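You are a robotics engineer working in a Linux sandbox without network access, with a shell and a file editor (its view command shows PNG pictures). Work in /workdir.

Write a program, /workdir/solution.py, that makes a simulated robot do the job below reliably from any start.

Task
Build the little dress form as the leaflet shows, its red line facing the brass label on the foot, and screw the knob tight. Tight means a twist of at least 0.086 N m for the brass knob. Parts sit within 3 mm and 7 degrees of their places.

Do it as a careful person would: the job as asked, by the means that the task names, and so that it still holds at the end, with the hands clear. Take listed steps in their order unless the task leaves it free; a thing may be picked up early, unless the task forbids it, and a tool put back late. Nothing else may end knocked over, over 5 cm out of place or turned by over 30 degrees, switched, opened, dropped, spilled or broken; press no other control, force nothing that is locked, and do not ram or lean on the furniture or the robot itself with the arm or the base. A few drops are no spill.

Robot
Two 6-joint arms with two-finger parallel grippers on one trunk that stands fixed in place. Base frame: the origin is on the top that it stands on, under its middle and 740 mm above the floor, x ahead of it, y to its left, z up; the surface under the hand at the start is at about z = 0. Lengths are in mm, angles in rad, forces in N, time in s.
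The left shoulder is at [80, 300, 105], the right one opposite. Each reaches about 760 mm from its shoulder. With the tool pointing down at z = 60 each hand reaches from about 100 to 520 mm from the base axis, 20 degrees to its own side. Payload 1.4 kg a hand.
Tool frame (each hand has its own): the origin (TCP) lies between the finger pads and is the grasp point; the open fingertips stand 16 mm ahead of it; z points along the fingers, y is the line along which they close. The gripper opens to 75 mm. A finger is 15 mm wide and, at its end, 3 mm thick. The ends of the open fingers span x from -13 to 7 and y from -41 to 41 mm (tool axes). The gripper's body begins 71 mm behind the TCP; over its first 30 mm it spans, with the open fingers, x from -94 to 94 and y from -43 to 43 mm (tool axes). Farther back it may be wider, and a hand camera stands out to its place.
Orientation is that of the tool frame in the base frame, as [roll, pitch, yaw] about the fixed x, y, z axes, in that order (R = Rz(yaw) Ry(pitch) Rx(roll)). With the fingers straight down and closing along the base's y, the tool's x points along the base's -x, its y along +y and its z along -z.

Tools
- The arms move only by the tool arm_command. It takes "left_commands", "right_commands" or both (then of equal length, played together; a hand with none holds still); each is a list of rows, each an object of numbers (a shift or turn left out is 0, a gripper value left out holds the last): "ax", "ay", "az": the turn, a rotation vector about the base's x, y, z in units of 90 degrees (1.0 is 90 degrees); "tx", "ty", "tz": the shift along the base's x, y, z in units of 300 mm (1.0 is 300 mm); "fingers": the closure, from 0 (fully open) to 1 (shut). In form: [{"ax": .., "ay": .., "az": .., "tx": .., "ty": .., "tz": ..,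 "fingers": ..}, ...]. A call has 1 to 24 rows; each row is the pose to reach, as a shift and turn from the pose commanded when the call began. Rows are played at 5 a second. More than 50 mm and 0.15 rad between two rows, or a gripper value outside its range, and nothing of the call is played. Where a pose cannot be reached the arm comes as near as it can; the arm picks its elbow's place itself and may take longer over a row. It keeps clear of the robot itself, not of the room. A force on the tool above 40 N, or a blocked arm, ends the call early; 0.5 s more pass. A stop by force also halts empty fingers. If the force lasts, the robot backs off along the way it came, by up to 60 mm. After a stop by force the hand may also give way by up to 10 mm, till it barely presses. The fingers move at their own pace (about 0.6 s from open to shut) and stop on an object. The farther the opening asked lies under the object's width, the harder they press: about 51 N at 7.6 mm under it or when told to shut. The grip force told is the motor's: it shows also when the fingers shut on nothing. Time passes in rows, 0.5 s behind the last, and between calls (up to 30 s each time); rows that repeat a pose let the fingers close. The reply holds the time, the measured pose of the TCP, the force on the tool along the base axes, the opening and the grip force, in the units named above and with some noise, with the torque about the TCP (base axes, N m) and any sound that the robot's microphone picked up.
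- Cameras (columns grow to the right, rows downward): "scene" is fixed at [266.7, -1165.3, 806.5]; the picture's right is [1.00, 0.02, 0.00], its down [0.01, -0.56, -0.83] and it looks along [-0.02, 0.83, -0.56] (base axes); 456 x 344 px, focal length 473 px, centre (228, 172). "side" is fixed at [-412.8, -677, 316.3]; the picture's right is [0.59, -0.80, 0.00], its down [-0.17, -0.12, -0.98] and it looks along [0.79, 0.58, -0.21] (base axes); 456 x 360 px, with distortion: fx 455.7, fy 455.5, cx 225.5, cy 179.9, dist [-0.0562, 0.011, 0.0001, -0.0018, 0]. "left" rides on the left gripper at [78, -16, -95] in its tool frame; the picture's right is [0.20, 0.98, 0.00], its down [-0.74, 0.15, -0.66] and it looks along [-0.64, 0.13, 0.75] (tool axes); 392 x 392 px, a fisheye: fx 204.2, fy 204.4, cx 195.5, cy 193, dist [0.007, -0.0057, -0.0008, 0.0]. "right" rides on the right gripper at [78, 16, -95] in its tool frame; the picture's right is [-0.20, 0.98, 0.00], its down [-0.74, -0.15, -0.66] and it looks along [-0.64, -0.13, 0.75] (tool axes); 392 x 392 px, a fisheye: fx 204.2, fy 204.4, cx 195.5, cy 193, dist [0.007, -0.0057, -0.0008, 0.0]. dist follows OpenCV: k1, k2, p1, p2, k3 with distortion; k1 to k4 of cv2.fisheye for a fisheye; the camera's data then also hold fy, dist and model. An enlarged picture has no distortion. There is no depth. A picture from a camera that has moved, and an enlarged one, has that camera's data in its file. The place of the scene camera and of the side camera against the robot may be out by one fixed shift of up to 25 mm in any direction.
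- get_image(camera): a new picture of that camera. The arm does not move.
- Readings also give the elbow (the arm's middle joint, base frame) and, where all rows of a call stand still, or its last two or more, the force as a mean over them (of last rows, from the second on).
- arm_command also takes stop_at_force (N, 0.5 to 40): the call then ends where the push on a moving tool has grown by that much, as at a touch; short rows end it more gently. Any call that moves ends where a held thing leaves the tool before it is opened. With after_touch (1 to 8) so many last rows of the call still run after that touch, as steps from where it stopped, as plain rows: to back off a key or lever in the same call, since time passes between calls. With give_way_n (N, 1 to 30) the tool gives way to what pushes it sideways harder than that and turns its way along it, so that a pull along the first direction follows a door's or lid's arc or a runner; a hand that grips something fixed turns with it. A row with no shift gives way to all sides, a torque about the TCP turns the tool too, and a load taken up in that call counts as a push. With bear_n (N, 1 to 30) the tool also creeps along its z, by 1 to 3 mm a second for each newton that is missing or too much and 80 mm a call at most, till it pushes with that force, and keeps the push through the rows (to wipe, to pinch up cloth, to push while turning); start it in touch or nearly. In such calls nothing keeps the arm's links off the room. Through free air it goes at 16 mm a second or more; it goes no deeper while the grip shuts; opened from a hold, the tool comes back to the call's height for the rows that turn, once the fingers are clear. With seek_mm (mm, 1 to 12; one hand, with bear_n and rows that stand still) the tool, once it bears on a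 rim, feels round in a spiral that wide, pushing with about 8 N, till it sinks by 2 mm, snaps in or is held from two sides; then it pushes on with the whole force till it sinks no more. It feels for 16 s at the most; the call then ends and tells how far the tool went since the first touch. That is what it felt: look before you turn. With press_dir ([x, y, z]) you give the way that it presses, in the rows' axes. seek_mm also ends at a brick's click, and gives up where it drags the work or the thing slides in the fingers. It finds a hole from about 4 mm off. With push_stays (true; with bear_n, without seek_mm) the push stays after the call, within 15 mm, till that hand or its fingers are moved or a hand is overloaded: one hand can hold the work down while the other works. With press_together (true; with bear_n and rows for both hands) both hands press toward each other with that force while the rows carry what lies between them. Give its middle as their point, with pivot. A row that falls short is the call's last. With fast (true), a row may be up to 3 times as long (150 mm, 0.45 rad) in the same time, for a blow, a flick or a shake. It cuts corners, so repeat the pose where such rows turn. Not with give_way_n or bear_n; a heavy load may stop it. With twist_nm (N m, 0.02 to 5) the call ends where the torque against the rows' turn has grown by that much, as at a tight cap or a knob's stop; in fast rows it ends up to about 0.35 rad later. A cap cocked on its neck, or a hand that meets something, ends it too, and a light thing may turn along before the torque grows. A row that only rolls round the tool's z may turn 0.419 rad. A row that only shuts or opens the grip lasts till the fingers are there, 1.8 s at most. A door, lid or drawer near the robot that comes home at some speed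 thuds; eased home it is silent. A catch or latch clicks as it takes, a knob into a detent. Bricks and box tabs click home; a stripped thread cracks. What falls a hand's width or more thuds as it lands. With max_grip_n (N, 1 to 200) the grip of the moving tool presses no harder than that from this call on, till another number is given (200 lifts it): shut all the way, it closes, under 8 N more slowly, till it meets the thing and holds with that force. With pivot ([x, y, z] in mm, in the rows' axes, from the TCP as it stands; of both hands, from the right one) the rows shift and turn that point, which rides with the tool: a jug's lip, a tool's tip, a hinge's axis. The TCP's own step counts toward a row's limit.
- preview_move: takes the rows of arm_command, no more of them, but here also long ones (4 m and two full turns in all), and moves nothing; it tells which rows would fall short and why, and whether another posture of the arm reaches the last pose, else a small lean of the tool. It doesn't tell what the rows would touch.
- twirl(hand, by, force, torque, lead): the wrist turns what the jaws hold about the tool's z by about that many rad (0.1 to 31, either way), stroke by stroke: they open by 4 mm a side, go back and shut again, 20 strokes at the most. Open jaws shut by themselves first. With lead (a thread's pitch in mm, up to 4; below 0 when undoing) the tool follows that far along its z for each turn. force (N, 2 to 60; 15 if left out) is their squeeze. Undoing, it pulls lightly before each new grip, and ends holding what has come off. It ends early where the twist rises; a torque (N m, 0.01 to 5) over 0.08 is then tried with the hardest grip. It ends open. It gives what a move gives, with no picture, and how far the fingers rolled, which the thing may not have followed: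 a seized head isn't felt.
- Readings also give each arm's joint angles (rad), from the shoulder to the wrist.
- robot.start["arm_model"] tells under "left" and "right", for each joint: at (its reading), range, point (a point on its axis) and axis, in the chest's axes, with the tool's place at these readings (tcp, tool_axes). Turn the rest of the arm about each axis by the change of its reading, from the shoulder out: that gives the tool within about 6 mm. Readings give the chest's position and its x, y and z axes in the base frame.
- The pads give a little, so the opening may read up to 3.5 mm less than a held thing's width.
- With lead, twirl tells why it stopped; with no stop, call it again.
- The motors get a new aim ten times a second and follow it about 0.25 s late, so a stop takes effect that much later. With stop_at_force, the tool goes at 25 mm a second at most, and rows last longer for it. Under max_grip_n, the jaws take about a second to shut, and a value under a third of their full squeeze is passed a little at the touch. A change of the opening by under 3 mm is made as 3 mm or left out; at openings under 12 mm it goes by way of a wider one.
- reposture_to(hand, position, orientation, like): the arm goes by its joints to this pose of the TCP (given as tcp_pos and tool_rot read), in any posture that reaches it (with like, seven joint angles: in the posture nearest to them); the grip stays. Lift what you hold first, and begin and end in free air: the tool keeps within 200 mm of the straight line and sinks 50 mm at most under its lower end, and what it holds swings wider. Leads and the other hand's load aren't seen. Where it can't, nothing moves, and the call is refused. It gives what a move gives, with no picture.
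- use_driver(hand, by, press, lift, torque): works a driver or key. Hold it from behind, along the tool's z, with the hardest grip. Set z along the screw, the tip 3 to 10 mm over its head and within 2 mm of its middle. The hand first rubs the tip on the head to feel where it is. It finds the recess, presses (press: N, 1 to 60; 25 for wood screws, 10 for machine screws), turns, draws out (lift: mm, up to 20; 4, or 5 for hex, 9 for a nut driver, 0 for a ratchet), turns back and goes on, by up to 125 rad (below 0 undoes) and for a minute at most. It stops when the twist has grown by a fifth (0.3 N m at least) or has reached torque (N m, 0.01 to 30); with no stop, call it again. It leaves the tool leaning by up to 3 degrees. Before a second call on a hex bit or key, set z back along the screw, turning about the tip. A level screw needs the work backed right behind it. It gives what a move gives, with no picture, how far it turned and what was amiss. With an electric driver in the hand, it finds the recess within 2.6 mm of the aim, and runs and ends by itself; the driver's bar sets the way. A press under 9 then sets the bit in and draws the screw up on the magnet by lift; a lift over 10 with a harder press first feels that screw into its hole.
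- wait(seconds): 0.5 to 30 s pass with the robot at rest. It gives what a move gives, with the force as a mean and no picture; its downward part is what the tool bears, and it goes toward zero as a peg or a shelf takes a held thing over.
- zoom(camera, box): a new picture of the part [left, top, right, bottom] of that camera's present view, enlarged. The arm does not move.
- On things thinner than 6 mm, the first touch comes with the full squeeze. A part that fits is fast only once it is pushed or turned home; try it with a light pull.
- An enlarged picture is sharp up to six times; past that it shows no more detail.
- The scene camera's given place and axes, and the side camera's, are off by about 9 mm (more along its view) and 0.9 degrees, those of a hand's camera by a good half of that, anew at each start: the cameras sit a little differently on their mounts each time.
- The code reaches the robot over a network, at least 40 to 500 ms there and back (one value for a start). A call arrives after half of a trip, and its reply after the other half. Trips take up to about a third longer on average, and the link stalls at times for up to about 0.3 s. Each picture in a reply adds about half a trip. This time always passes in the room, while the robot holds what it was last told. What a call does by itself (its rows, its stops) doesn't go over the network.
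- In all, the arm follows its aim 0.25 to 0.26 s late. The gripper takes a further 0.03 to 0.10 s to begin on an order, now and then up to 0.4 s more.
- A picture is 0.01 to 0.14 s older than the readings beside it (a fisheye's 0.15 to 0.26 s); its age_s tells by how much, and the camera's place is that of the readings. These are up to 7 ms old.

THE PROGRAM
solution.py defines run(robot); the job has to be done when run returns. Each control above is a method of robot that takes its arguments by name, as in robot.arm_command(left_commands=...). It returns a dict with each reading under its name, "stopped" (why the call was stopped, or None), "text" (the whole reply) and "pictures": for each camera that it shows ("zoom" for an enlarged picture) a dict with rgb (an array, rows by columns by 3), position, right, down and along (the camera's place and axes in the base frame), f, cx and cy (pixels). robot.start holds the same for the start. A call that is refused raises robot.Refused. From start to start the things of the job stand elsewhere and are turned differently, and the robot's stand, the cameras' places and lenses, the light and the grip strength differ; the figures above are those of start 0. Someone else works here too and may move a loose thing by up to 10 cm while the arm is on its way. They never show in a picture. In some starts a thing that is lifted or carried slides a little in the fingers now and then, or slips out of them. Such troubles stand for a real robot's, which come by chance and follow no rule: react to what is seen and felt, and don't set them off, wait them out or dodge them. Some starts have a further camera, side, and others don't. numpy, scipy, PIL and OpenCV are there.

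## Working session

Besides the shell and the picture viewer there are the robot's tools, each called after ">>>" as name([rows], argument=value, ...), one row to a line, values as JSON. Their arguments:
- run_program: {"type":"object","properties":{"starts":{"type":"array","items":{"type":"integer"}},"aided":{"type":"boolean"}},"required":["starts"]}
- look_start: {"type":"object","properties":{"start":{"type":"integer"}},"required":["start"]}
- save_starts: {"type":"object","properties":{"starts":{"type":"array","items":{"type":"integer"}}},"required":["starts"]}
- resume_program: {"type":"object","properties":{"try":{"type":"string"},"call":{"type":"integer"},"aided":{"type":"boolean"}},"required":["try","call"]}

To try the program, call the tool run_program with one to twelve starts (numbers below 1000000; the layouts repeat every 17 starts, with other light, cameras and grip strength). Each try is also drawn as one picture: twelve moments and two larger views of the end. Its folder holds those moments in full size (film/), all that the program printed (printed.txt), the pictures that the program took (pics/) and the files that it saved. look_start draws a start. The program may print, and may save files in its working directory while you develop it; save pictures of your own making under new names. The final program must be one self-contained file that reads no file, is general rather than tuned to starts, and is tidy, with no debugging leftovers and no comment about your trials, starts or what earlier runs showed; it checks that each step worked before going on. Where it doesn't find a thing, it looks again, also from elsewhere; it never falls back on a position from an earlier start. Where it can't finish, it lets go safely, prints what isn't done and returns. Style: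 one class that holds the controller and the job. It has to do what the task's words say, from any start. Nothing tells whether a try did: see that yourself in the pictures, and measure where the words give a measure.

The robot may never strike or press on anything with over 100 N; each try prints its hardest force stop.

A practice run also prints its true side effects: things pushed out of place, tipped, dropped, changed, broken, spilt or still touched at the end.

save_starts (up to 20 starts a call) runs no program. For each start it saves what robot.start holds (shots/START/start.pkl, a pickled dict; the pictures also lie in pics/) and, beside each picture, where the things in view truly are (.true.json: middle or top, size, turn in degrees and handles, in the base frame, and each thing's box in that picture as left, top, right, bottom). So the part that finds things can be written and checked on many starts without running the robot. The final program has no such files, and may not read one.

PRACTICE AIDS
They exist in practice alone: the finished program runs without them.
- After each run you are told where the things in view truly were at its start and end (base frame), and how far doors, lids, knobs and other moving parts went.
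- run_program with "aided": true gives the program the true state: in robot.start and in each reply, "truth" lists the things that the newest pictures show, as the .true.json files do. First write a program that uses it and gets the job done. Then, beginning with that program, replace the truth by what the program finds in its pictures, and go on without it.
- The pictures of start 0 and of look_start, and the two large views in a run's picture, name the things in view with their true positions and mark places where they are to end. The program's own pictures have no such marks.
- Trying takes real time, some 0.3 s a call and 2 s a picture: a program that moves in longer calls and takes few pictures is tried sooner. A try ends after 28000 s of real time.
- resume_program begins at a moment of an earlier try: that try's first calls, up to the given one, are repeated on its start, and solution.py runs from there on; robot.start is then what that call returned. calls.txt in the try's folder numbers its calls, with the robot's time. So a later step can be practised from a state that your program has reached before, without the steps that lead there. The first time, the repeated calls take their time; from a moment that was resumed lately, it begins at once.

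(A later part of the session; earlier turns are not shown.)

```bash
cd /workdir; cat src/d_core.py src/e_plan.py
```

```text
def hand_shapes():
    """The finger on the tool's +y side with its pad at y = 0, and the gripper's body."""
    return (loft([(z, a, b, b, x) for z, a, b, x in FINGER], 'black', oblong()),
            loft([(-200, 50, 40, 0, -44), (-62, 50, 46, 0, -44)], 'black', oblong()))


class Unfinished(Exception):
    """The job cannot go on; the message tells why."""


def require(condition, trouble):
    if not condition:
        raise Unfinished(trouble)


class DressForm:
    """Holds the robot's controller and does the job with it."""

    def __init__(self, robot):
        self.robot = robot
        self.reading = robot.start
        self.shapes = part_shapes()
        self.finger, self.palm = hand_shapes()
        self.random = np.random.default_rng(0)
        self.poses = {}  # in the base frame, or in the tool's frame while held
        self.holder = {}
        self.rested = {}  # where each part lay before it was last picked up
        self.hints = {}  # where to seek a lost part first
        self.built = ['foot']
        self.cards = [(440, -900, 900)]  # (x of the front edge, lowest y, highest y) of what stands at the far side
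        self.wall = 600  # y of the wall on the left
        self.slots = {name: slice(54 + 6 * i, 60 + 6 * i) for i, name in enumerate(ORDER)}
        self.cov = np.zeros((54 + 6 * len(ORDER),) * 2)
        self.arms = {}
        for i, hand in enumerate(SIDES):
            angles = self.read_angles(hand) - JOINT_PLAY
            self.arms[hand] = Record(errors=ARM_MEAN.copy(), slot=slice(27 * i, 27 * i + 27), angles=angles,
                                     goal=angles, aim=angles, heading=np.ones(6), table=None,
                                     lag=np.outer([-1, 1], JOINT_LAG + JOINT_PLAY))
            self.cov[self.arms[hand].slot, self.arms[hand].slot] = np.diag(ARM_SPREAD ** 2)
            # The readings are zeroed in the home posture: there the fingertips are where they are read.
            tool, jacobian = self.tool(hand)
            miss = (tool_at(hand, angles) - tool)[:3, 3] @ tool[:3, :3]
            self.update(jacobian[:3], np.eye(3), miss)

    # ------------------------------------------------------------ the belief

    def tool(self, hand, camera=False):
        """Where a tool (or its camera) truly is, and how that depends on the filter's state."""
        arm = self.arms[hand]
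        nudges = ARM_SPREAD * 1e-3
        errors = arm.errors + np.vstack([0 * nudges, np.diag(nudges)])
        frames = true_tool(hand, arm.angles, errors)
        if camera:
            frames = frames @ true_mount(hand, errors)
        jacobian = np.zeros((6, len(self.cov)))
        jacobian[:, arm.slot] = step_of(inverse(frames[0]) @ frames[1:]).T / nudges
        return frames[0], jacobian

    def part(self, name):
        """Where a part is in the base frame, and how that depends on the filter's state."""
        own = np.eye(len(self.cov))[self.slots[name]]
        if name not in self.holder:
            return self.poses[name], own
        tool, jacobian = self.tool(self.holder[name])
        return tool @ self.poses[name], own + adjoint(inverse(self.poses[name])) @ jacobian

    def update(self, jacobian, information, pull):
        """A Kalman step for a measurement in information form."""
        cross = self.cov @ jacobian.T
        gain = cross @ inverse(np.eye(len(pull)) + information @ jacobian @ cross)
        change = gain @ pull
        self.cov -= gain @ information @ cross.T
        self.cov = (self.cov + self.cov.T) / 2
        for arm in self.arms.values():
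            arm.errors += change[arm.slot]
        for name in self.poses:
            self.poses[name] = self.poses[name] @ pose(change[self.slots[name]])

    def believe(self, name, frame, spread, jacobian=None):
        """Sets a part's pose anew; with a jacobian it shares the errors of what it was derived from."""
        slot = self.slots[name]
        jacobian = np.zeros((6, len(self.cov))) if jacobian is None else jacobian
        rows = jacobian @ self.cov
        self.cov[slot], self.cov[:, slot] = rows, rows.T
        self.cov[slot, slot] = rows @ jacobian.T + np.diag(np.square(spread))
        self.poses[name] = frame

    def doubt(self, name, spread):
        self.cov[self.slots[name], self.slots[name]] += np.diag(np.square(spread))

    def angles_to(self, hand, tool):
        """The readings at which the tool truly has these poses."""
        errors = self.arms[hand].errors
        angles = angles_for(hand, inverse(stand_of(hand, errors)) @ tool @ inverse(pose(errors[WOBBLE])))
        return angles - bent_by(errors, angles - bent_by(errors, angles))

    # ------------------------------------------------------------ moving

    def read_angles(self, hand):
        tool = at(*self.reading[hand + '_tcp_pos'])
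        tool[:3, :3] = Rotation.from_euler('xyz', self.reading[hand + '_tool_rot']).as_matrix()
        joints = np.array(self.reading[hand + '_joint angles'])[[0, 1, 3, 4, 5, 6]]
        return joints + np.nan_to_num(angles_for(hand, tool) - joints).clip(-0.005, 0.005) / 2

    def gap(self, hand):
        return self.reading[hand + '_finger_gap']

    def take_reading(self, reply):
        self.reading = reply
        for hand, arm in self.arms.items():
            angles = self.read_angles(hand) - JOINT_PLAY * arm.heading
            moved = np.abs(angles - arm.angles).max()
            arm.angles = angles
            if moved > 0:
                keep = 0.8 * np.exp(-moved / 0.3)
                index = np.arange(len(self.cov))[arm.slot][WOBBLE]
                arm.errors[WOBBLE] *= keep
                self.cov[index] *= keep
                self.cov[:, index] *= keep
                self.cov[index, index] += (1 - keep ** 2) * ARM_SPREAD[WOBBLE] ** 2

    def send(self, hand, aims, fingers=None, **options):
        """Plays joint aims as rows, one each; returns whether they all were reached."""
        arm = self.arms[hand]
        for first in range(0, len(aims), 21):
            start, frames = tool_at(hand, arm.aim), tool_at(hand, np.array(aims[first:first + 21]))
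            steps = np.c_[(frames - start)[:, :3, 3] / 300, step_of(frames @ inverse(start))[:, 3:] / (90 * DEG)]
            rows = [dict(zip(('tx', 'ty', 'tz', 'ax', 'ay', 'az'), step.tolist())) for step in steps]
            if fingers is not None:
                for row in rows:
                    row['fingers'] = float(fingers)
            self.take_reading(self.robot.arm_command(**{hand + '_commands': rows}, **options))
            arm.aim = aims[first + len(rows) - 1]
            if self.reading['stopped'] or 'out of reach' in self.reading['text']:
                self.regain(hand)
                return False
        return True

    def regain(self, hand):
        """Makes the arm's command known again, as it is lost when a call ends early."""
        arm = self.arms[hand]
        arm.aim = arm.goal = arm.angles.clip(JOINT_LOW + 0.01, JOINT_HIGH - 0.01)
        tool = tool_at(hand, arm.aim)
        try:
            self.take_reading(self.robot.reposture_to(
                hand=hand, position=tool[:3, 3].tolist(), like=np.insert(arm.aim, 2, 0).tolist(),
                orientation=Rotation.from_matrix(tool[:3, :3]).as_euler('xyz').tolist()))
        except self.robot.Refused:
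            pass

    def follow(self, hand, path, pace=40.0, rest=1, learn=0.6, **options):
        """Moves through joint angles at `pace` mm a row, aiming ahead of each joint by its friction."""
        arm = self.arms[hand]
        begin, aims = arm.goal, [arm.aim]
        for goal in self.between(hand, [arm.goal, *path], pace)[1:]:
            arm.heading = np.where((arm.goal - goal) * arm.heading > 0.0015, -arm.heading, arm.heading)
            arm.goal = np.where((goal - arm.goal) * arm.heading > 0, goal, arm.goal)
            aim = arm.goal + np.where(arm.heading > 0, arm.lag[1], arm.lag[0])
            aims.append(aim.clip(JOINT_LOW + 0.005, JOINT_HIGH - 0.005))
        aims = self.between(hand, aims, 47)[1:]
        if not self.send(hand, aims + aims[-1:] * rest, **options):
            return False
        if learn:
            miss = (arm.goal - arm.angles).clip(-0.012, 0.012)
            shared = min(0.6, np.abs(arm.goal - begin).max() / 0.4)
            arm.lag += learn * miss * np.where(np.outer([-1, 1], arm.heading) > 0, 1, shared)
            middle, width = arm.lag.mean(0), np.ptp(arm.lag, axis=0).clip(JOINT_LAG, 4 * JOINT_LAG)
            arm.lag = middle.clip(-0.03, 0.03) + np.outer([-0.5, 0.5], width)
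            arm.goal = arm.goal - miss
        return True

    @staticmethod
    def between(hand, path, pace):
        """The path with enough joint angles put in for steps of at most `pace` mm."""
        dense = [path[0]]
        for a, b in zip(path, path[1:]):
            frames = tool_at(hand, np.linspace(a, b, 9))
            steps = step_of(inverse(frames[:-1]) @ frames[1:])
            length = 8 * np.linalg.norm(steps.reshape(-1, 2, 3) * [[1], [330]], axis=2).max()
            dense += list(np.linspace(a, b, int(length / pace) + 2)[1:])
        return dense

    def line_to(self, hand, tool):
        """Joint angles along the straight way from where the tool is meant to be to that pose."""
        start = true_tool(hand, self.arms[hand].goal, self.arms[hand].errors)
        step = step_of(inverse(start) @ tool)
        count = int(max(np.linalg.norm(step[:3]) / 15, np.linalg.norm(step[3:]) / 0.08)) + 1
        return self.angles_to(hand, start @ pose(np.linspace(0 * step, step, count + 1)[1:]))

    def press(self, hand, direction, rows, force):
        """Lets the tool creep straight on, about 3 mm a row, till it pushes with that force; returns how far it went."""
        arm, start = self.arms[hand], self.tool(hand)[0]
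        ends = tool_at(hand, self.angles_to(hand, at(*np.outer(direction, [0, 10])) @ start))[:, :3, 3]
        way = unit(ends[1] - ends[0])
        whole = self.send(hand, [arm.aim] * rows, bear_n=force, press_dir=way.tolist())
        went = (self.tool(hand)[0] - start)[:3, 3] @ direction
        if whole:
            arm.aim, arm.goal = angles_for(hand, at(*went * way) @ tool_at(hand, arm.aim)), arm.angles
        return went

    def set_jaws(self, hand, gap, force=200):
        rows = 3 if force > 100 else 7 if force > 8 else 14
        return self.send(hand, [self.arms[hand].aim] * rows, np.clip(1 - gap / OPEN_GAP, 0, 1), max_grip_n=force)

    # ------------------------------------------------------------ looking

    def picture(self, hand, points=None):
        """A picture from a hand's camera: all of its view, or enlarged around points in the base frame."""
        arm = self.arms[hand]
        if points is None:
            data = self.robot.get_image(camera=hand)['pictures'][hand]
        else:
            pixels = project(arm.lens, carry(inverse(self.tool(hand, True)[0]), points))
            low, high = pixels.min(0).clip(0, arm.lens.size), pixels.max(0).clip(0, arm.lens.size)
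            half = np.clip((high - low).max() / 2 + 5, 33, 130)
            middle = ((low + high) / 2).clip(half, arm.lens.size - half)
            data = self.robot.zoom(camera=hand, box=[*(middle - half).tolist(), *(middle + half).tolist()])
            data = data['pictures']['zoom']
        return as_picture(data, arm.table)

    def blockers(self, hand, skip=None):
        """The solids that may hide things from a camera, each with its pose in the camera's frame."""
        back = inverse(self.tool(hand, True)[0])
        found = [(self.finger, back @ self.tool(h)[0] @ at(y=side * self.gap(h) / 2) @ np.diag([1, side, 1, 1]), 1.2)
                 for h in SIDES for side in (1, -1)] + [(self.palm, back @ self.tool(h)[0], 1.2) for h in SIDES]
        for name in self.poses:
            if name != skip:
                frame = back @ self.part(name)[0]
                found += [(solid, frame, 0.3) for solid in self.shapes[name]]
        return [(solid, inverse(frame), grow) for solid, frame, grow in found]

    @staticmethod
    def unblocked(points, blockers):
        free = points[:, 2] > 15
        for solid, back, grow in blockers:
            free &= ~hides(solid, back[:3, 3], carry(back, points), grow)
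        return free

    def edges(self, name, frame, picture, blockers, count):
        """About `count` samples of a part's visible edges, for its pose in the camera's frame."""
        eye, solids = inverse(frame)[:3, 3], self.shapes[name]
        spacing = 9 * max(solid.radius for solid in solids) / np.linalg.norm(eye) / count
        for _ in range(2):
            found = []
            for solid in solids:
                samples = edge_samples(solid, eye, max(spacing, 1.5 / picture.focal[0]))
                free = np.ones(len(samples['point']), bool)
                for other in solids:
                    if other is not solid:
                        free &= ~hides(other, eye, samples['point'])
                found.append({key: value[free] for key, value in samples.items()})
            found = {key: np.concatenate([f[key] for f in found]) for key in found[0]}
            seen = carry(frame, found['point'])
            free = shows(picture, project(picture, seen), 5)
            free[free] = self.unblocked(seen[free], blockers)
            if not 2 < free.sum() < count / 2:
                break
            spacing *= max(0.2, free.sum() / count)
        if free.sum() < 12:
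            return None
        edges = Record(**{key: value[free] for key, value in found.items()}, share=free.mean())
        edges.pixel = project(picture, seen[free])
        slopes = np.stack([project(picture, seen[free] + 0.01 * axis) - edges.pixel for axis in frame[:3, :3].T], -1)
        normal = unit((slopes @ edges.along[..., None])[..., 0])[:, ::-1] * [1, -1]
        gradient = (normal[:, None] @ slopes)[:, 0] * 100
        sign = np.where((gradient * edges.outward).sum(1) < 0, -1, 1)[:, None]
        edges.normal = normal * sign
        edges.jacobian = np.c_[gradient, np.cross(edges.point, gradient)] * sign
        return edges

    def search(self, name, frame, cov, picture, blockers, tries=600):
        """The likeliest change of a part's pose by its colours alone, with its score from 0 to 1."""
        edges = self.edges(name, frame, picture, blockers, 70)
        if edges is None:
            return np.zeros(6), 0.0
        size = np.ptp(edges.pixel, axis=0).max()
        values, vectors = np.linalg.eigh(cov)
        root = vectors * np.sqrt(values.clip(0))
        mean, scatter = np.zeros(6), 1.3 * np.eye(6)
        for width in (0.09, 0.05, 0.03):
            draws = mean + self.random.normal(size=(tries, 6)) @ scatter
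            draws[0] = mean
            pixels = project(picture, carry(frame @ pose(draws @ root.T), edges.point)).swapaxes(0, 1)
            step = max(1.3, width * size) * edges.normal[:, None]
            inside, outside = sample(picture.colour, pixels - step), sample(picture.colour, pixels + step)
< truncated lines 288-386 >
...             if holder == hand and loaded for balls in map(filling, self.shapes[name])]
        middles, radii = arm_balls(hand, angles + bent_by(errors, angles), gap, load)
        return carry(stand_of(hand, errors), middles), radii

    def clearance(self, hand, angles, gap=OPEN_GAP, near=None, moved=None, partner=None):
        """How far an arm stays from everything, for (n, 6) readings.

        `near` lists parts that the fingers are about to work on: they may then come close to those and
        to the table.  `moved` is a part to leave out, and `partner` the other arm's posture.
        """
        other = self.other(hand)
        read, radii = arm_balls(hand, angles, gap)
        least = np.minimum(ball_gaps(read[:, 11:], radii[11:], BODY_BALLS[:, :3], BODY_BALLS[:, 3]),
                           ball_gaps(read[:, 16:], radii[16:], read[:, 2:6], radii[2:6]))
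        middles, radii = self.balls(hand, angles, gap, near is None)
        middles, radii = middles[:, 4:], radii[4:]
        beside = self.balls(other, self.arms[other].angles if partner is None else partner)
        least = np.minimum(least, ball_gaps(middles, radii, *beside) - 8)
        allowed = np.zeros(len(radii))
        if near is not None:
            allowed[-2 * len(FINGER_BALLS):] = 12
        floor = 90 if self.missing() and self.tool(hand)[0][2, 3] > 140 else 0
        gaps = np.minimum(middles[..., 2] + allowed - floor, self.wall - middles[..., 1])
        for front, low, high in self.cards:
            ahead = np.maximum(0.94 * (front - middles[..., 0]) + 0.34 * middles[..., 2], middles[..., 2] - 275)
            aside = np.abs(middles[..., 1] - (low + high) / 2) - (high - low) / 2
            gaps = np.minimum(gaps, corner_distance(ahead, aside) + allowed)
        for name, frame in self.poses.items():
            if name == moved or name in self.holder:
                continue
            close = ((middles - frame[:3, 3]) ** 2).sum(-1) < 170 ** 2
            local = carry(inverse(frame), middles[close])
            distance = np.min([distance_to(solid, local) for solid in self.shapes[name]], 0)
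            if near is not None and name in near:
                distance += np.broadcast_to(allowed, close.shape)[close]
            elif near is None and name in self.built:
                distance -= 8  # the stack topples at a touch
            gaps[close] = np.minimum(gaps[close], distance)
        return np.minimum(least, (gaps - radii).min(-1))

    def route(self, hand, goal):
        """Joint angles that lead to the goal through free air, or None."""
        start, gap = self.arms[hand].goal, self.gap(hand)
        ends = self.clearance(hand, np.array([start, goal]), gap)

        def free(a, b):
            """Whether the straight ways from the postures a to b are free; near the ends they may be tight."""
            way = a[..., None, :] + np.linspace(0, 1, 22)[:, None] * (b - a)[..., None, :]
            needed = np.minimum(16, np.min([end - 1.5 + 25 * np.linalg.norm(way - angles, axis=-1)
                                            for end, angles in zip(ends, (start, goal))], 0))
            return (self.clearance(hand, way.reshape(-1, 6), gap).reshape(needed.shape) > needed).all(-1)

        if free(start, goal):
            return [goal]
        for spread in (0.15, 0.3, 0.5, 0.8):
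            share = self.random.choice([0, 0.2, 0.5, 0.8, 1], (90, 1))
            stops = start + share * (goal - start) + spread * (self.random.normal(size=(90, 6)) - [0, 0.7, 0.5, 0, 0, 0])
            stops = stops[room_in_joints(stops) > 0.03]
            stops = stops[self.clearance(hand, stops, gap) > 16]
            if not len(stops):
                continue
            first, last = stops[free(start, stops)], stops[free(stops, goal)]
            ways = sorted(([a, b, goal] for a in first for b in last),
                          key=lambda way: np.linalg.norm(np.diff([start] + way, axis=0), axis=1).sum())
            for way in ways[:25]:
                if free(way[0], way[1]):
                    return way
        return None

    def move(self, hand, goal, pace=40.0):
        way = self.route(hand, goal) if room_in_joints(goal) > 0.01 else None
        return way is not None and self.follow(hand, way, pace, rest=2)

    def rise(self, hand, tool):
        """Moves to a pose, raised over all that stands on the table if the arm reaches that high."""
        return any(self.move(hand, self.angles_to(hand, at(z=max(0, height - tool[2, 3])) @ tool))
                   for height in (150, 115, 0))

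    def travel(self, hand, goal):
        """Moves to these readings; a low tool goes up first if it has far to go."""
        tool = self.tool(hand)[0]
        if tool[2, 3] < 130 and np.linalg.norm((tool_at(hand, goal) - tool)[:2, 3]) > 70:
            self.rise(hand, tool)
        return self.move(hand, goal)

    def approach(self, hand, tool):
        """Travels to a pose from high above it, after a look whether anything has been moved."""
        if self.tool(hand)[0][2, 3] < 130:
            self.rise(hand, self.tool(hand)[0])
        return (self.rise(hand, tool) and self.review(hand, self.picture(hand))
                and self.move(hand, self.angles_to(hand, tool), 22))

    def glide(self, hand, tool, pace=15.0, **options):
        """Moves the tool straight to a pose nearby."""
        way = self.line_to(hand, tool)
        return room_in_joints(way).min() > 0.005 and self.follow(hand, way, pace, **options)

    def park(self, hand):
        return np.abs(self.arms[hand].goal - PARKED).max() < 0.01 or self.travel(hand, PARKED)

    def settle(self, hand, tool, learn):
        """Comes down onto a pose with every joint arriving from one side, which makes friction repeatable."""
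        goal, above = self.angles_to(hand, at(z=[0, 6]) @ tool)
        heading = np.where(np.abs(goal - above) > 0.001, np.sign(goal - above), self.arms[hand].heading)
        back = goal - heading * np.maximum(np.abs(goal - above), 0.009)
        return room_in_joints(goal) > 0.005 and self.follow(hand, [back, back, goal], 6, learn=learn)

    def rate(self, hand, tools, lifts, gaps, **options):
        """From 0 to 1: how well an arm can take these tool poses, each raised by each of the lifts."""
        angles = self.angles_to(hand, at(z=lifts) @ tools[..., None, :, :])
        score = ((room_in_joints(angles).min(-1) - 0.03) / 0.15).clip(0, 1)
        gaps = np.broadcast_to(gaps, score.shape)
        for gap in np.unique(gaps):
            for i in range(len(lifts)):
                able = np.argwhere((score > 0) & (gaps == gap))
                for first in range(0, len(able), 400):
                    some = tuple(able[first:first + 400].T)
                    free = self.clearance(hand, angles[some][:, i], gap, partner=PARKED, **options)
                    score[some] = np.minimum(score[some], ((free - 1) / 10).clip(0, 1))
        return score * (1 - 0.05 * np.nan_to_num(np.abs(angles[..., 0, 4:] - JOINT_ZERO[4:]).sum(-1)))

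    def take_view(self, hand, points, slopes, distances, prefer, partners=()):
        """Brings a hand's camera to where it has a free sight of all the points; false if there is no such place.

        It looks down and stands off within the limits `slopes` and `distances`.  `prefer` scores (n, 3) unit
        directions toward the camera, and `partners` are postures that the other arm is yet to take.
        """
        arm, other = self.arms[hand], self.other(hand)
        limits = np.array([(-np.pi, np.pi), np.radians(slopes), distances, (-2, 2), (-0.6, 0.6), (0, 0.35)])
        bearing, slope, distance, roll, aside, raised = self.random.uniform(*limits.T, (20000, 6)).T
        sights = at(*points.mean(0)) @ pointing(bearing, 90 * DEG - slope) @ at(z=-distance, yaw=roll)
        eyes = sights @ at(roll=aside, pitch=raised)
        tools = eyes @ at(*np.negative(CAMERA_MOUNT[hand][:3]))
        angles = self.angles_to(hand, tools)
        score = (prefer(-sights[:, :3, 2]) - distance / 500 - 0.15 * np.abs(aside) - 0.05 * np.abs(roll)
                 - 0.04 * np.abs(np.nan_to_num(angles) - arm.goal).max(1))
        able = np.flatnonzero(room_in_joints(angles) > 0.06)
        shown = shows(arm.lens, project(arm.lens, carry(inverse(tools[able] @ pose(CAMERA_MOUNT[hand])), points)), 15)
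        seen = carry(inverse(eyes[able]), points)
        able = able[(shown & (seen[..., 0] > -0.5 * seen[..., 2])).all(1)]  # the fingers hide what lies lower
        able = able[np.argsort(-score[able])]
        middles, radii = (part[:-2 * len(FINGER_BALLS)] for part in self.balls(other, self.arms[other].angles, loaded=False))
        for point in points:
            line = eyes[able, None, :3, 3] + np.linspace(0, 0.85, 12)[:, None] * (point - eyes[able, None, :3, 3])
            able = able[ball_gaps(line, np.linspace(0, 10, 12), middles, radii) > 0]
        for first in range(0, len(able), 150):
            some = able[first:first + 150]
            free = np.min([self.clearance(hand, angles[some], partner=partner) for partner in (None, *partners)], 0) > 22
            if free.any() and self.travel(hand, angles[some[free.argmax()]]):
                return True
        return False

    # ------------------------------------------------------------ choosing grasps

    @staticmethod
    def grasps(name):
        """The ways to grip a part: the tool's poses in its frame, the widths, and how good they are."""
        z, y, width = GRIP[name]
        holds = [(z, y, width, yaw, 1) for yaw in ([0] if name in ROUND else [0, 180])]
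        if name == 'shoulder':
            holds += [(55, 0, 5.5, yaw, 0.55) for yaw in range(0, 360, 30)]
        elif name not in ROUND:
            holds += [(HEIGHT[name] + 11.5, 0, 21.9 if yaw % 180 else 11.9, yaw, 0.7) for yaw in (0, 90, 180, 270)]
        tilts = np.arange(-135, 136, 3) if name == 'knob' else np.arange(-45, 70, 3 if name in ROUND else 6)
        z, y, width, yaw, worth, tilt = np.array([(*hold, tilt) for hold in holds for tilt in tilts], float).T
        worth *= np.select([tilt < -45, tilt > 85], [0.55, 0.7], 1) * (1 - 0.002 * np.abs(tilt - (70 if name == 'knob' else 33)))
        return Record(tools=at(y=y, z=z) @ pointing(yaw * DEG, tilt * DEG) @ at(z=-9), widths=width, worth=worth)

    @staticmethod
    def spins(name, frame):
        """The turns about its own axis that leave a part the same, and the jaws level."""
        if name not in ROUND:
            return np.array([0, np.pi] if name == 'plate' else [0])
        if abs(frame[2, 2]) < 0.8:
            return np.arctan2(frame[2, 1], frame[2, 0]) + np.array([0, np.pi])
        return np.arange(0, 360, 15) * DEG

    def seat(self, name):
        """Where a part belongs, with the height of its peg's tip above that."""
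        peg = PEG[name]
        height = sum(HEIGHT[n] for n in ORDER[ORDER.index(peg):ORDER.index(name)])
        return self.poses[peg] @ at(z=height), PEG_TIP[peg] - height

    def rate_grasps(self, hand, name, frames, tools, widths, on_stack=False):
        """For each of (n, 4, 4) places of a part and each grasp: the score and the best spin."""
        spins = self.spins(name, frames[0])
        lifts = [0, self.seat(name)[1] + ARRIVAL[-1]] if on_stack else [0, HOVER / 2, HOVER]
        score = self.rate(hand, frames[:, None, None] @ at(yaw=spins)[:, None] @ tools, lifts, opening(widths),
                          near=self.built[-2:] + [PEG[name]], moved=name)
        return score.max(1), spins[score.argmax(1)]

    def room_at(self, name, spots):
        """How far spots are from the other parts on the table."""
        return np.min([distance_to(self.shapes[n][0], carry(inverse(frame), np.atleast_2d(spots)))
                       for n, frame in self.poses.items() if n != name and n not in self.holder], 0)

    def free_places(self, name):
        """Poses in which a part may be set down on the table as it rests now, the roomiest first."""
        spots = np.stack(np.meshgrid(np.arange(210, 451, 30), np.arange(-450, 451, 30), 15), -1).reshape(-1, 3)
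        room = np.minimum(self.room_at(name, spots), 90 - np.hypot(spots[:, 0] - 330, spots[:, 1] / 3) / 10)
        chosen = []
        for i in np.argsort(-room):
            if room[i] > 58 and len(chosen) < 8 and all(np.linalg.norm(spots[i] - spot) > 85 for spot in chosen):
                chosen.append(spots[i])
        lying = tilt_of(self.rested[name] if name in self.holder else self.poses[name]) > 0.5
        yaws = np.arange(0, 360, 30) * DEG if lying or name not in ROUND else np.zeros(1)
        resting = at(z=GRIP[name][2] / 2, pitch=90 * DEG) if lying else np.eye(4)
        return np.array([at(*spot[:2], yaw=yaw) @ resting for spot in chosen for yaw in yaws])

    def plan(self, name):
        """The best next carry of a part: onto the stack, or to a place from where that is possible."""
        grasps, frame = self.grasps(name), self.poses[name]
        take, give, plans = {}, {}, []

        def propose(score, hand, k, place, turn):
            spin = take[hand][1][0, k]
            plans.append(Record(score=score, hand=hand, grip=at(yaw=spin) @ grasps.tools[k], width=grasps.widths[k],
                                place=place if place is None else place @ at(yaw=turn - spin)))

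        for hand in SIDES:
            take[hand] = self.rate_grasps(hand, name, frame[None], grasps.tools, grasps.widths)
            give[hand] = self.rate_grasps(hand, name, self.seat(name)[0][None], grasps.tools, grasps.widths, True)
            score = np.minimum(take[hand][0][0], give[hand][0][0]) * grasps.worth
            propose(score.max(), hand, score.argmax(), None, 0)
        places = self.free_places(name)
        direct = max(plan.score for plan in plans)
        if direct < 0.5 and len(places):
            def through(hand, ends):
                """The score of each place with the best grasp that also suits the other end of the way."""
                ks = np.flatnonzero(ends > 0)
                ks = ks[np.argsort(-ends[ks] * grasps.worth[ks])][:40]
                if not len(ks):
                    return np.zeros((3, len(places)))
                score, turns = self.rate_grasps(hand, name, places, grasps.tools[ks], grasps.widths[ks])
                score = np.minimum(score, ends[ks]) * grasps.worth[ks]
                best = score.argmax(1)
                return score.max(1), ks[best], turns[range(len(places)), best]

            onward = np.max([through(hand, give[hand][0][0])[0] for hand in SIDES], 0)
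            for hand in SIDES:
                first, ks, turns = through(hand, take[hand][0][0])
                score = 0.75 * np.minimum(first, onward) ** 0.8 * np.maximum(first, onward) ** 0.2 * (onward > 1.3 * direct)
                i = score.argmax()
                propose(score[i], hand, int(ks[i]), places[i], turns[i])
        best = max(plans, key=lambda plan: plan.score)
        return best if best.score > 0 else None
```

```bash
cd /workdir; cat src/f_find.py
```

```text
    # ------------------------------------------------------------ finding the parts

    def loose(self):
        """The parts that stand on the table by themselves."""
        return [name for name in ORDER if name not in self.built[1:] and name not in self.holder]

    def missing(self):
        return [name for name in self.loose() if name not in self.poses]

    def past_robot(self, hand, points):
        """Which points in the base frame no link of the robot hides from a hand's camera."""
        eye, other = self.tool(hand, True)[0][:3, 3], self.other(hand)
        own = [part[:11] for part in self.balls(hand, self.arms[hand].angles)]
        middles, radii = (np.concatenate(group) for group in zip(
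            own, self.balls(other, self.arms[other].angles, loaded=False), (BODY_BALLS[:, :3], BODY_BALLS[:, 3])))
        ray = points - eye
        along = (unit(ray) @ (middles - eye).T).clip(0, np.linalg.norm(ray, axis=1)[:, None])
        square = ((middles - eye) ** 2).sum(1) - 2 * along * (unit(ray) @ (middles - eye).T) + along ** 2
        return (square > radii ** 2).all(1)

    def open_table(self, hand, picture):
        """A mask of the pixels that look down at the table past the robot and the known parts."""
        camera = self.tool(hand, True)[0]
        pixels = np.stack(np.meshgrid(*[np.arange(0.5, size, 2) for size in picture.size]), -1)
        sight = rays(picture, pixels.reshape(-1, 2))
        drop = -sight @ camera[2, :3]
        free = (drop > 0.3) & shows(picture, pixels, 1).ravel()
        points = sight[free] * (camera[2, 3] / drop[free])[:, None]
        free[free] = self.unblocked(points, self.blockers(hand)) & self.past_robot(hand, carry(camera, points))
        mask = cv2.resize(free.reshape(pixels.shape[:2]).astype(np.float32), picture.size.tolist())
        return cv2.erode(mask, np.ones((3, 3)))

    def candidates(self, hand, picture):
        """Spots where a missing part's paint shows amid the table's: (score, name, x, y), the best first."""
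        camera, mask, found = self.tool(hand, True)[0], self.open_table(hand, picture), []
        near = np.hypot(np.linalg.norm(CELLS - camera[:2, 3], axis=-1), camera[2, 3]) < 500
        table = likeness(picture.colour, PAINT['table'], 5)
        for name in self.missing():
            paint, height, inner, outer = MARKS[name]
            layers = np.dstack([likeness(picture.colour, PAINT[paint]) * (1 - table) * mask, table * mask, mask])
            own, bare, seen = from_above(picture, camera, layers, height)
            own, bare, seen = ring_mean(own, 0, inner), ring_mean(bare, outer, outer + 12), ring_mean(seen, outer, outer + 12)
            bare /= seen + 0.01
            score = own * np.minimum(bare, 0.8) * (near & (own > 0.45) & (seen > 0.4))
            peaks = (score > 0) & (score == cv2.dilate(score, np.ones((15, 15))))
            peaks &= bare > (0.6 if len(self.missing()) > 2 else 0.4)
            found += sorted(((score[i, j], name, *CELLS[i, j]) for i, j in np.argwhere(peaks)), reverse=True)[:3]
        return sorted(found, reverse=True)

    def fit_anew(self, name, spot, hand, picture):
        """The best fit of a part that rests on the table near a spot, and whether it tells the part's front."""
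        blockers = self.blockers(hand)

        def trial(seed, turn):
            self.believe(name, seed, on_table(seed, 6, turn))
            frame, jacobian = self.in_view(name, hand)
            del self.poses[name]
            return Record(name=name, seed=seed, frame=frame, cov=jacobian @ self.cov @ jacobian.T)

        def judged(t, change):
            t.fit = self.match(name, t.frame, t.cov, picture, blockers, change)
            t.quality = t.fit.quality if t.fit and t.fit.share > 0.7 else 0
            t.front = t.quality and self.front_shown(name, t.frame @ pose(t.fit.change), picture, blockers)
            t.worth = t.quality + 0.3 * t.front
            return t

        trials = [trial(at(*spot) @ rest, 0.2) for rest in resting_poses(name)]
        found = sorted(((t, *self.search(name, t.frame, t.cov, picture, blockers, 400)) for t in trials), key=lambda f: -f[2])
        best = max((judged(t, change) for t, change, _ in found[:3]), key=lambda t: t.worth)
        best.clear = best.front > 0.2 or name not in ['foot'] + KEYED[1:]
        if name in KEYED[1:] and best.quality > 0.5:
            flip = at(y=2 * self.shapes[name][0].middle[1], yaw=np.pi)
            change = step_of(inverse(flip) @ pose(best.fit.change) @ flip)
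            rival, best = sorted([best, judged(trial(best.seed @ flip, 0.2), change)], key=lambda t: t.worth)
            best.clear = best.worth > rival.worth + 0.15 and best.front > -0.1
        return best

    def front_shown(self, name, frame, picture, blockers):
        """From -1 to 1: whether the red line, or the foot's label, lies where the part's pose has it."""
        def colours(solid, faces, across):
            points = carry(frame, solid.centres[faces, None] + np.outer(across, [1, 0, 0]))
            middles = points[:, len(across) // 2]
            facing = -(solid.normals[faces] @ frame[:3, :3].T * unit(middles)).sum(1)
            seen = (facing > 0.2) & shows(picture, project(picture, middles)) & self.unblocked(middles, blockers)
            return sample(picture.colour, project(picture, points))[seen]

        if name == 'foot':
            return likeness(colours(self.shapes[name][2], [-1], np.arange(-20, 21, 5)), PAINT['label']).sum() / 4.5 - 1
        if name not in KEYED[1:]:
            return 0
        solid, votes = self.shapes[name][0], []
        line = np.flatnonzero((solid.paints == PAINT['red']) & (np.roll(solid.paints, 1) == PAINT['cream']))
        for faces in (line, line - 20):
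            green = colours(solid, faces, np.arange(-7, 8))[..., 2]
            contrast = np.sort(green)[:, 7] - green[:, 4:11].min(1)
            votes.append(((contrast - 0.13) / 0.08).clip(-1, 1).sum() / 2)
        return np.clip(votes[0] - votes[1], -1, 1)

    def discover(self, hand, picture):
        """Looks closely at whatever may be a missing part, and takes it in if its shape and its front are clear."""
        spots = self.candidates(hand, picture)
        while spots:
            spot = np.array(spots[0][2:])
            here = [s for s in spots if np.hypot(*(s[2:] - spot)) < 32]
            spots = [s for s in spots if s not in here]
            here = [s for s in here if s[1] not in self.poses]
            if not here:
                continue
            box = np.meshgrid(*np.outer([1, 1], [-1, 1]) * (max(MARKS[s[1]][3] for s in here) + 5), [0, 45])
            close = self.picture(hand, np.stack(box, -1).reshape(-1, 3) + [*spot, 0])
            best = max((self.fit_anew(s[1], s[2:], hand, close) for s in here), key=lambda trial: trial.quality)
            if best.quality > 0.7:
                self.hints[best.name] = np.r_[spot, 0]
            if best.quality > 0.8 and best.clear:
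                self.believe(best.name, best.seed, on_table(best.seed, 100, 1))
                self.absorb(best.fit, self.in_view(best.name, hand)[1])
                for name in self.built[1:] if best.name == 'foot' else ():
                    self.expect_seated(name)

    def review(self, hand, picture):
        """Checks the loose parts in a wide picture and seeks the missing ones; true if none had moved."""
        eye, gone = self.tool(hand, True)[0][:3, 3], []
        distances = {name: np.linalg.norm(self.poses[name][:3, 3] - eye) for name in self.loose() if name in self.poses}
        for name in sorted(distances, key=lambda n: distances[n] / MARKS[n][3]):
            if (distances[name] < 500 and self.past_robot(hand, self.corners(name)).all()
                    and self.measure(name, hand, picture) is False):
                gone.append(name)
        gone = [name for name in gone if self.look_at(hand, [name], self.corners(name, 12))[0] is False]
        gone = [name for name in gone if name != 'foot' or len(self.built) < 4]
        for name in gone:
            self.lose(name)
        if self.missing():
            self.discover(hand, picture)
        return not gone

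    def survey(self):
        """Looks over the whole table, which also calibrates the arms and shows where the cards stand."""
        views = []
        for hand, arm in self.arms.items():
            self.regain(hand)
            data = self.robot.get_image(camera=hand)['pictures'][hand]
            arm.table = np.median(log_colour(data['rgb'])[20:150, 60:330].reshape(-1, 3), 0)
            arm.lens = as_picture(data, arm.table)
            self.glide(hand, at(x=-40, z=55) @ self.tool(hand)[0] @ at(pitch=-0.2))
        for hand, side in SIDES.items():
            for x, y, yaw, tilt in SURVEY:
                if self.travel(hand, angles_for(hand, at(x, y * side, 180) @ pointing(yaw * side * DEG, tilt * DEG))):
                    picture = self.picture(hand)
                    self.review(hand, picture)
                    views.append((hand, self.arms[hand].angles, picture, self.open_table(hand, picture)))
            self.park(hand)
        self.map_table(views)

    def map_table(self, views):
        """Finds the cards and the side wall: they hide the table's top in all the wide pictures."""
        layers = 0
        for hand, angles, picture, mask in views:
            camera = true_tool(hand, angles, self.arms[hand].errors) @ true_mount(hand, self.arms[hand].errors)
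            layers += from_above(picture, camera, np.dstack([likeness(picture.colour, PAINT['table']) * mask, mask]), 0)
        hidden, xs, ys = layers[0] < 0.42 * layers[1], CELLS[:, 0, 0], CELLS[0, :, 1]
        beside = hidden[(xs > 60) & (xs < 420)].mean(0) > 0.7
        self.wall = ys[beside & (ys > 450)].min(initial=ys[-1])
        deep = cv2.erode(np.uint8(hidden), np.ones((150 // CELL, 1)), anchor=(0, 0)) > 0
        fronts = np.where(deep & ~beside & (xs[:, None] > 380), xs[:, None], 999).min(0)
        self.cards = []
        for first, last in runs_of(fronts < 680):
            if last - first > 60 // CELL:
                pieces = np.array_split(np.arange(first, last), (last - first) * CELL // 100 + 1)
                self.cards += [(fronts[piece].min() - 5, ys[piece[0]] - 3, ys[piece[-1]] + 3) for piece in pieces]

    def find_missing(self):
        """Seeks each missing part near where it was last seen, then all over the table, from ever other sides."""
        for attempt in range(60):
            if not self.missing():
                return
            name = self.missing()[0]
            fell_on_stack = name == ORDER[len(self.built)] and attempt % 6 == 1
            hint = self.hints.get(name)
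            if hint is None or attempt % 12 > 5:
                hint = self.random.uniform([100, -520, 0], [560, 520, 0])
            if fell_on_stack:
                points, limits = (self.seat(name)[0] @ at(z=[-20, 50]))[:, :3, 3], [(5, 40), (160, 320)]
            else:
                points, limits = hint[None] * [1, 1, 0], [(42, 66), (240, 360)]
            side = unit(self.random.normal(size=3) * [1, 1, 0])
            for hand in sorted(SIDES, key=lambda h: -SIDES[h] * points[0, 1] + self.random.normal() * 100):
                self.park(self.other(hand))
                if self.take_view(hand, points, *limits, lambda toward: toward @ side):
                    if fell_on_stack:
                        self.seek_on_stack(name, [hand])
                    self.review(hand, self.picture(hand))
                    break
        require(not self.missing(), 'not found: ' + ', '.join(self.missing()))
```

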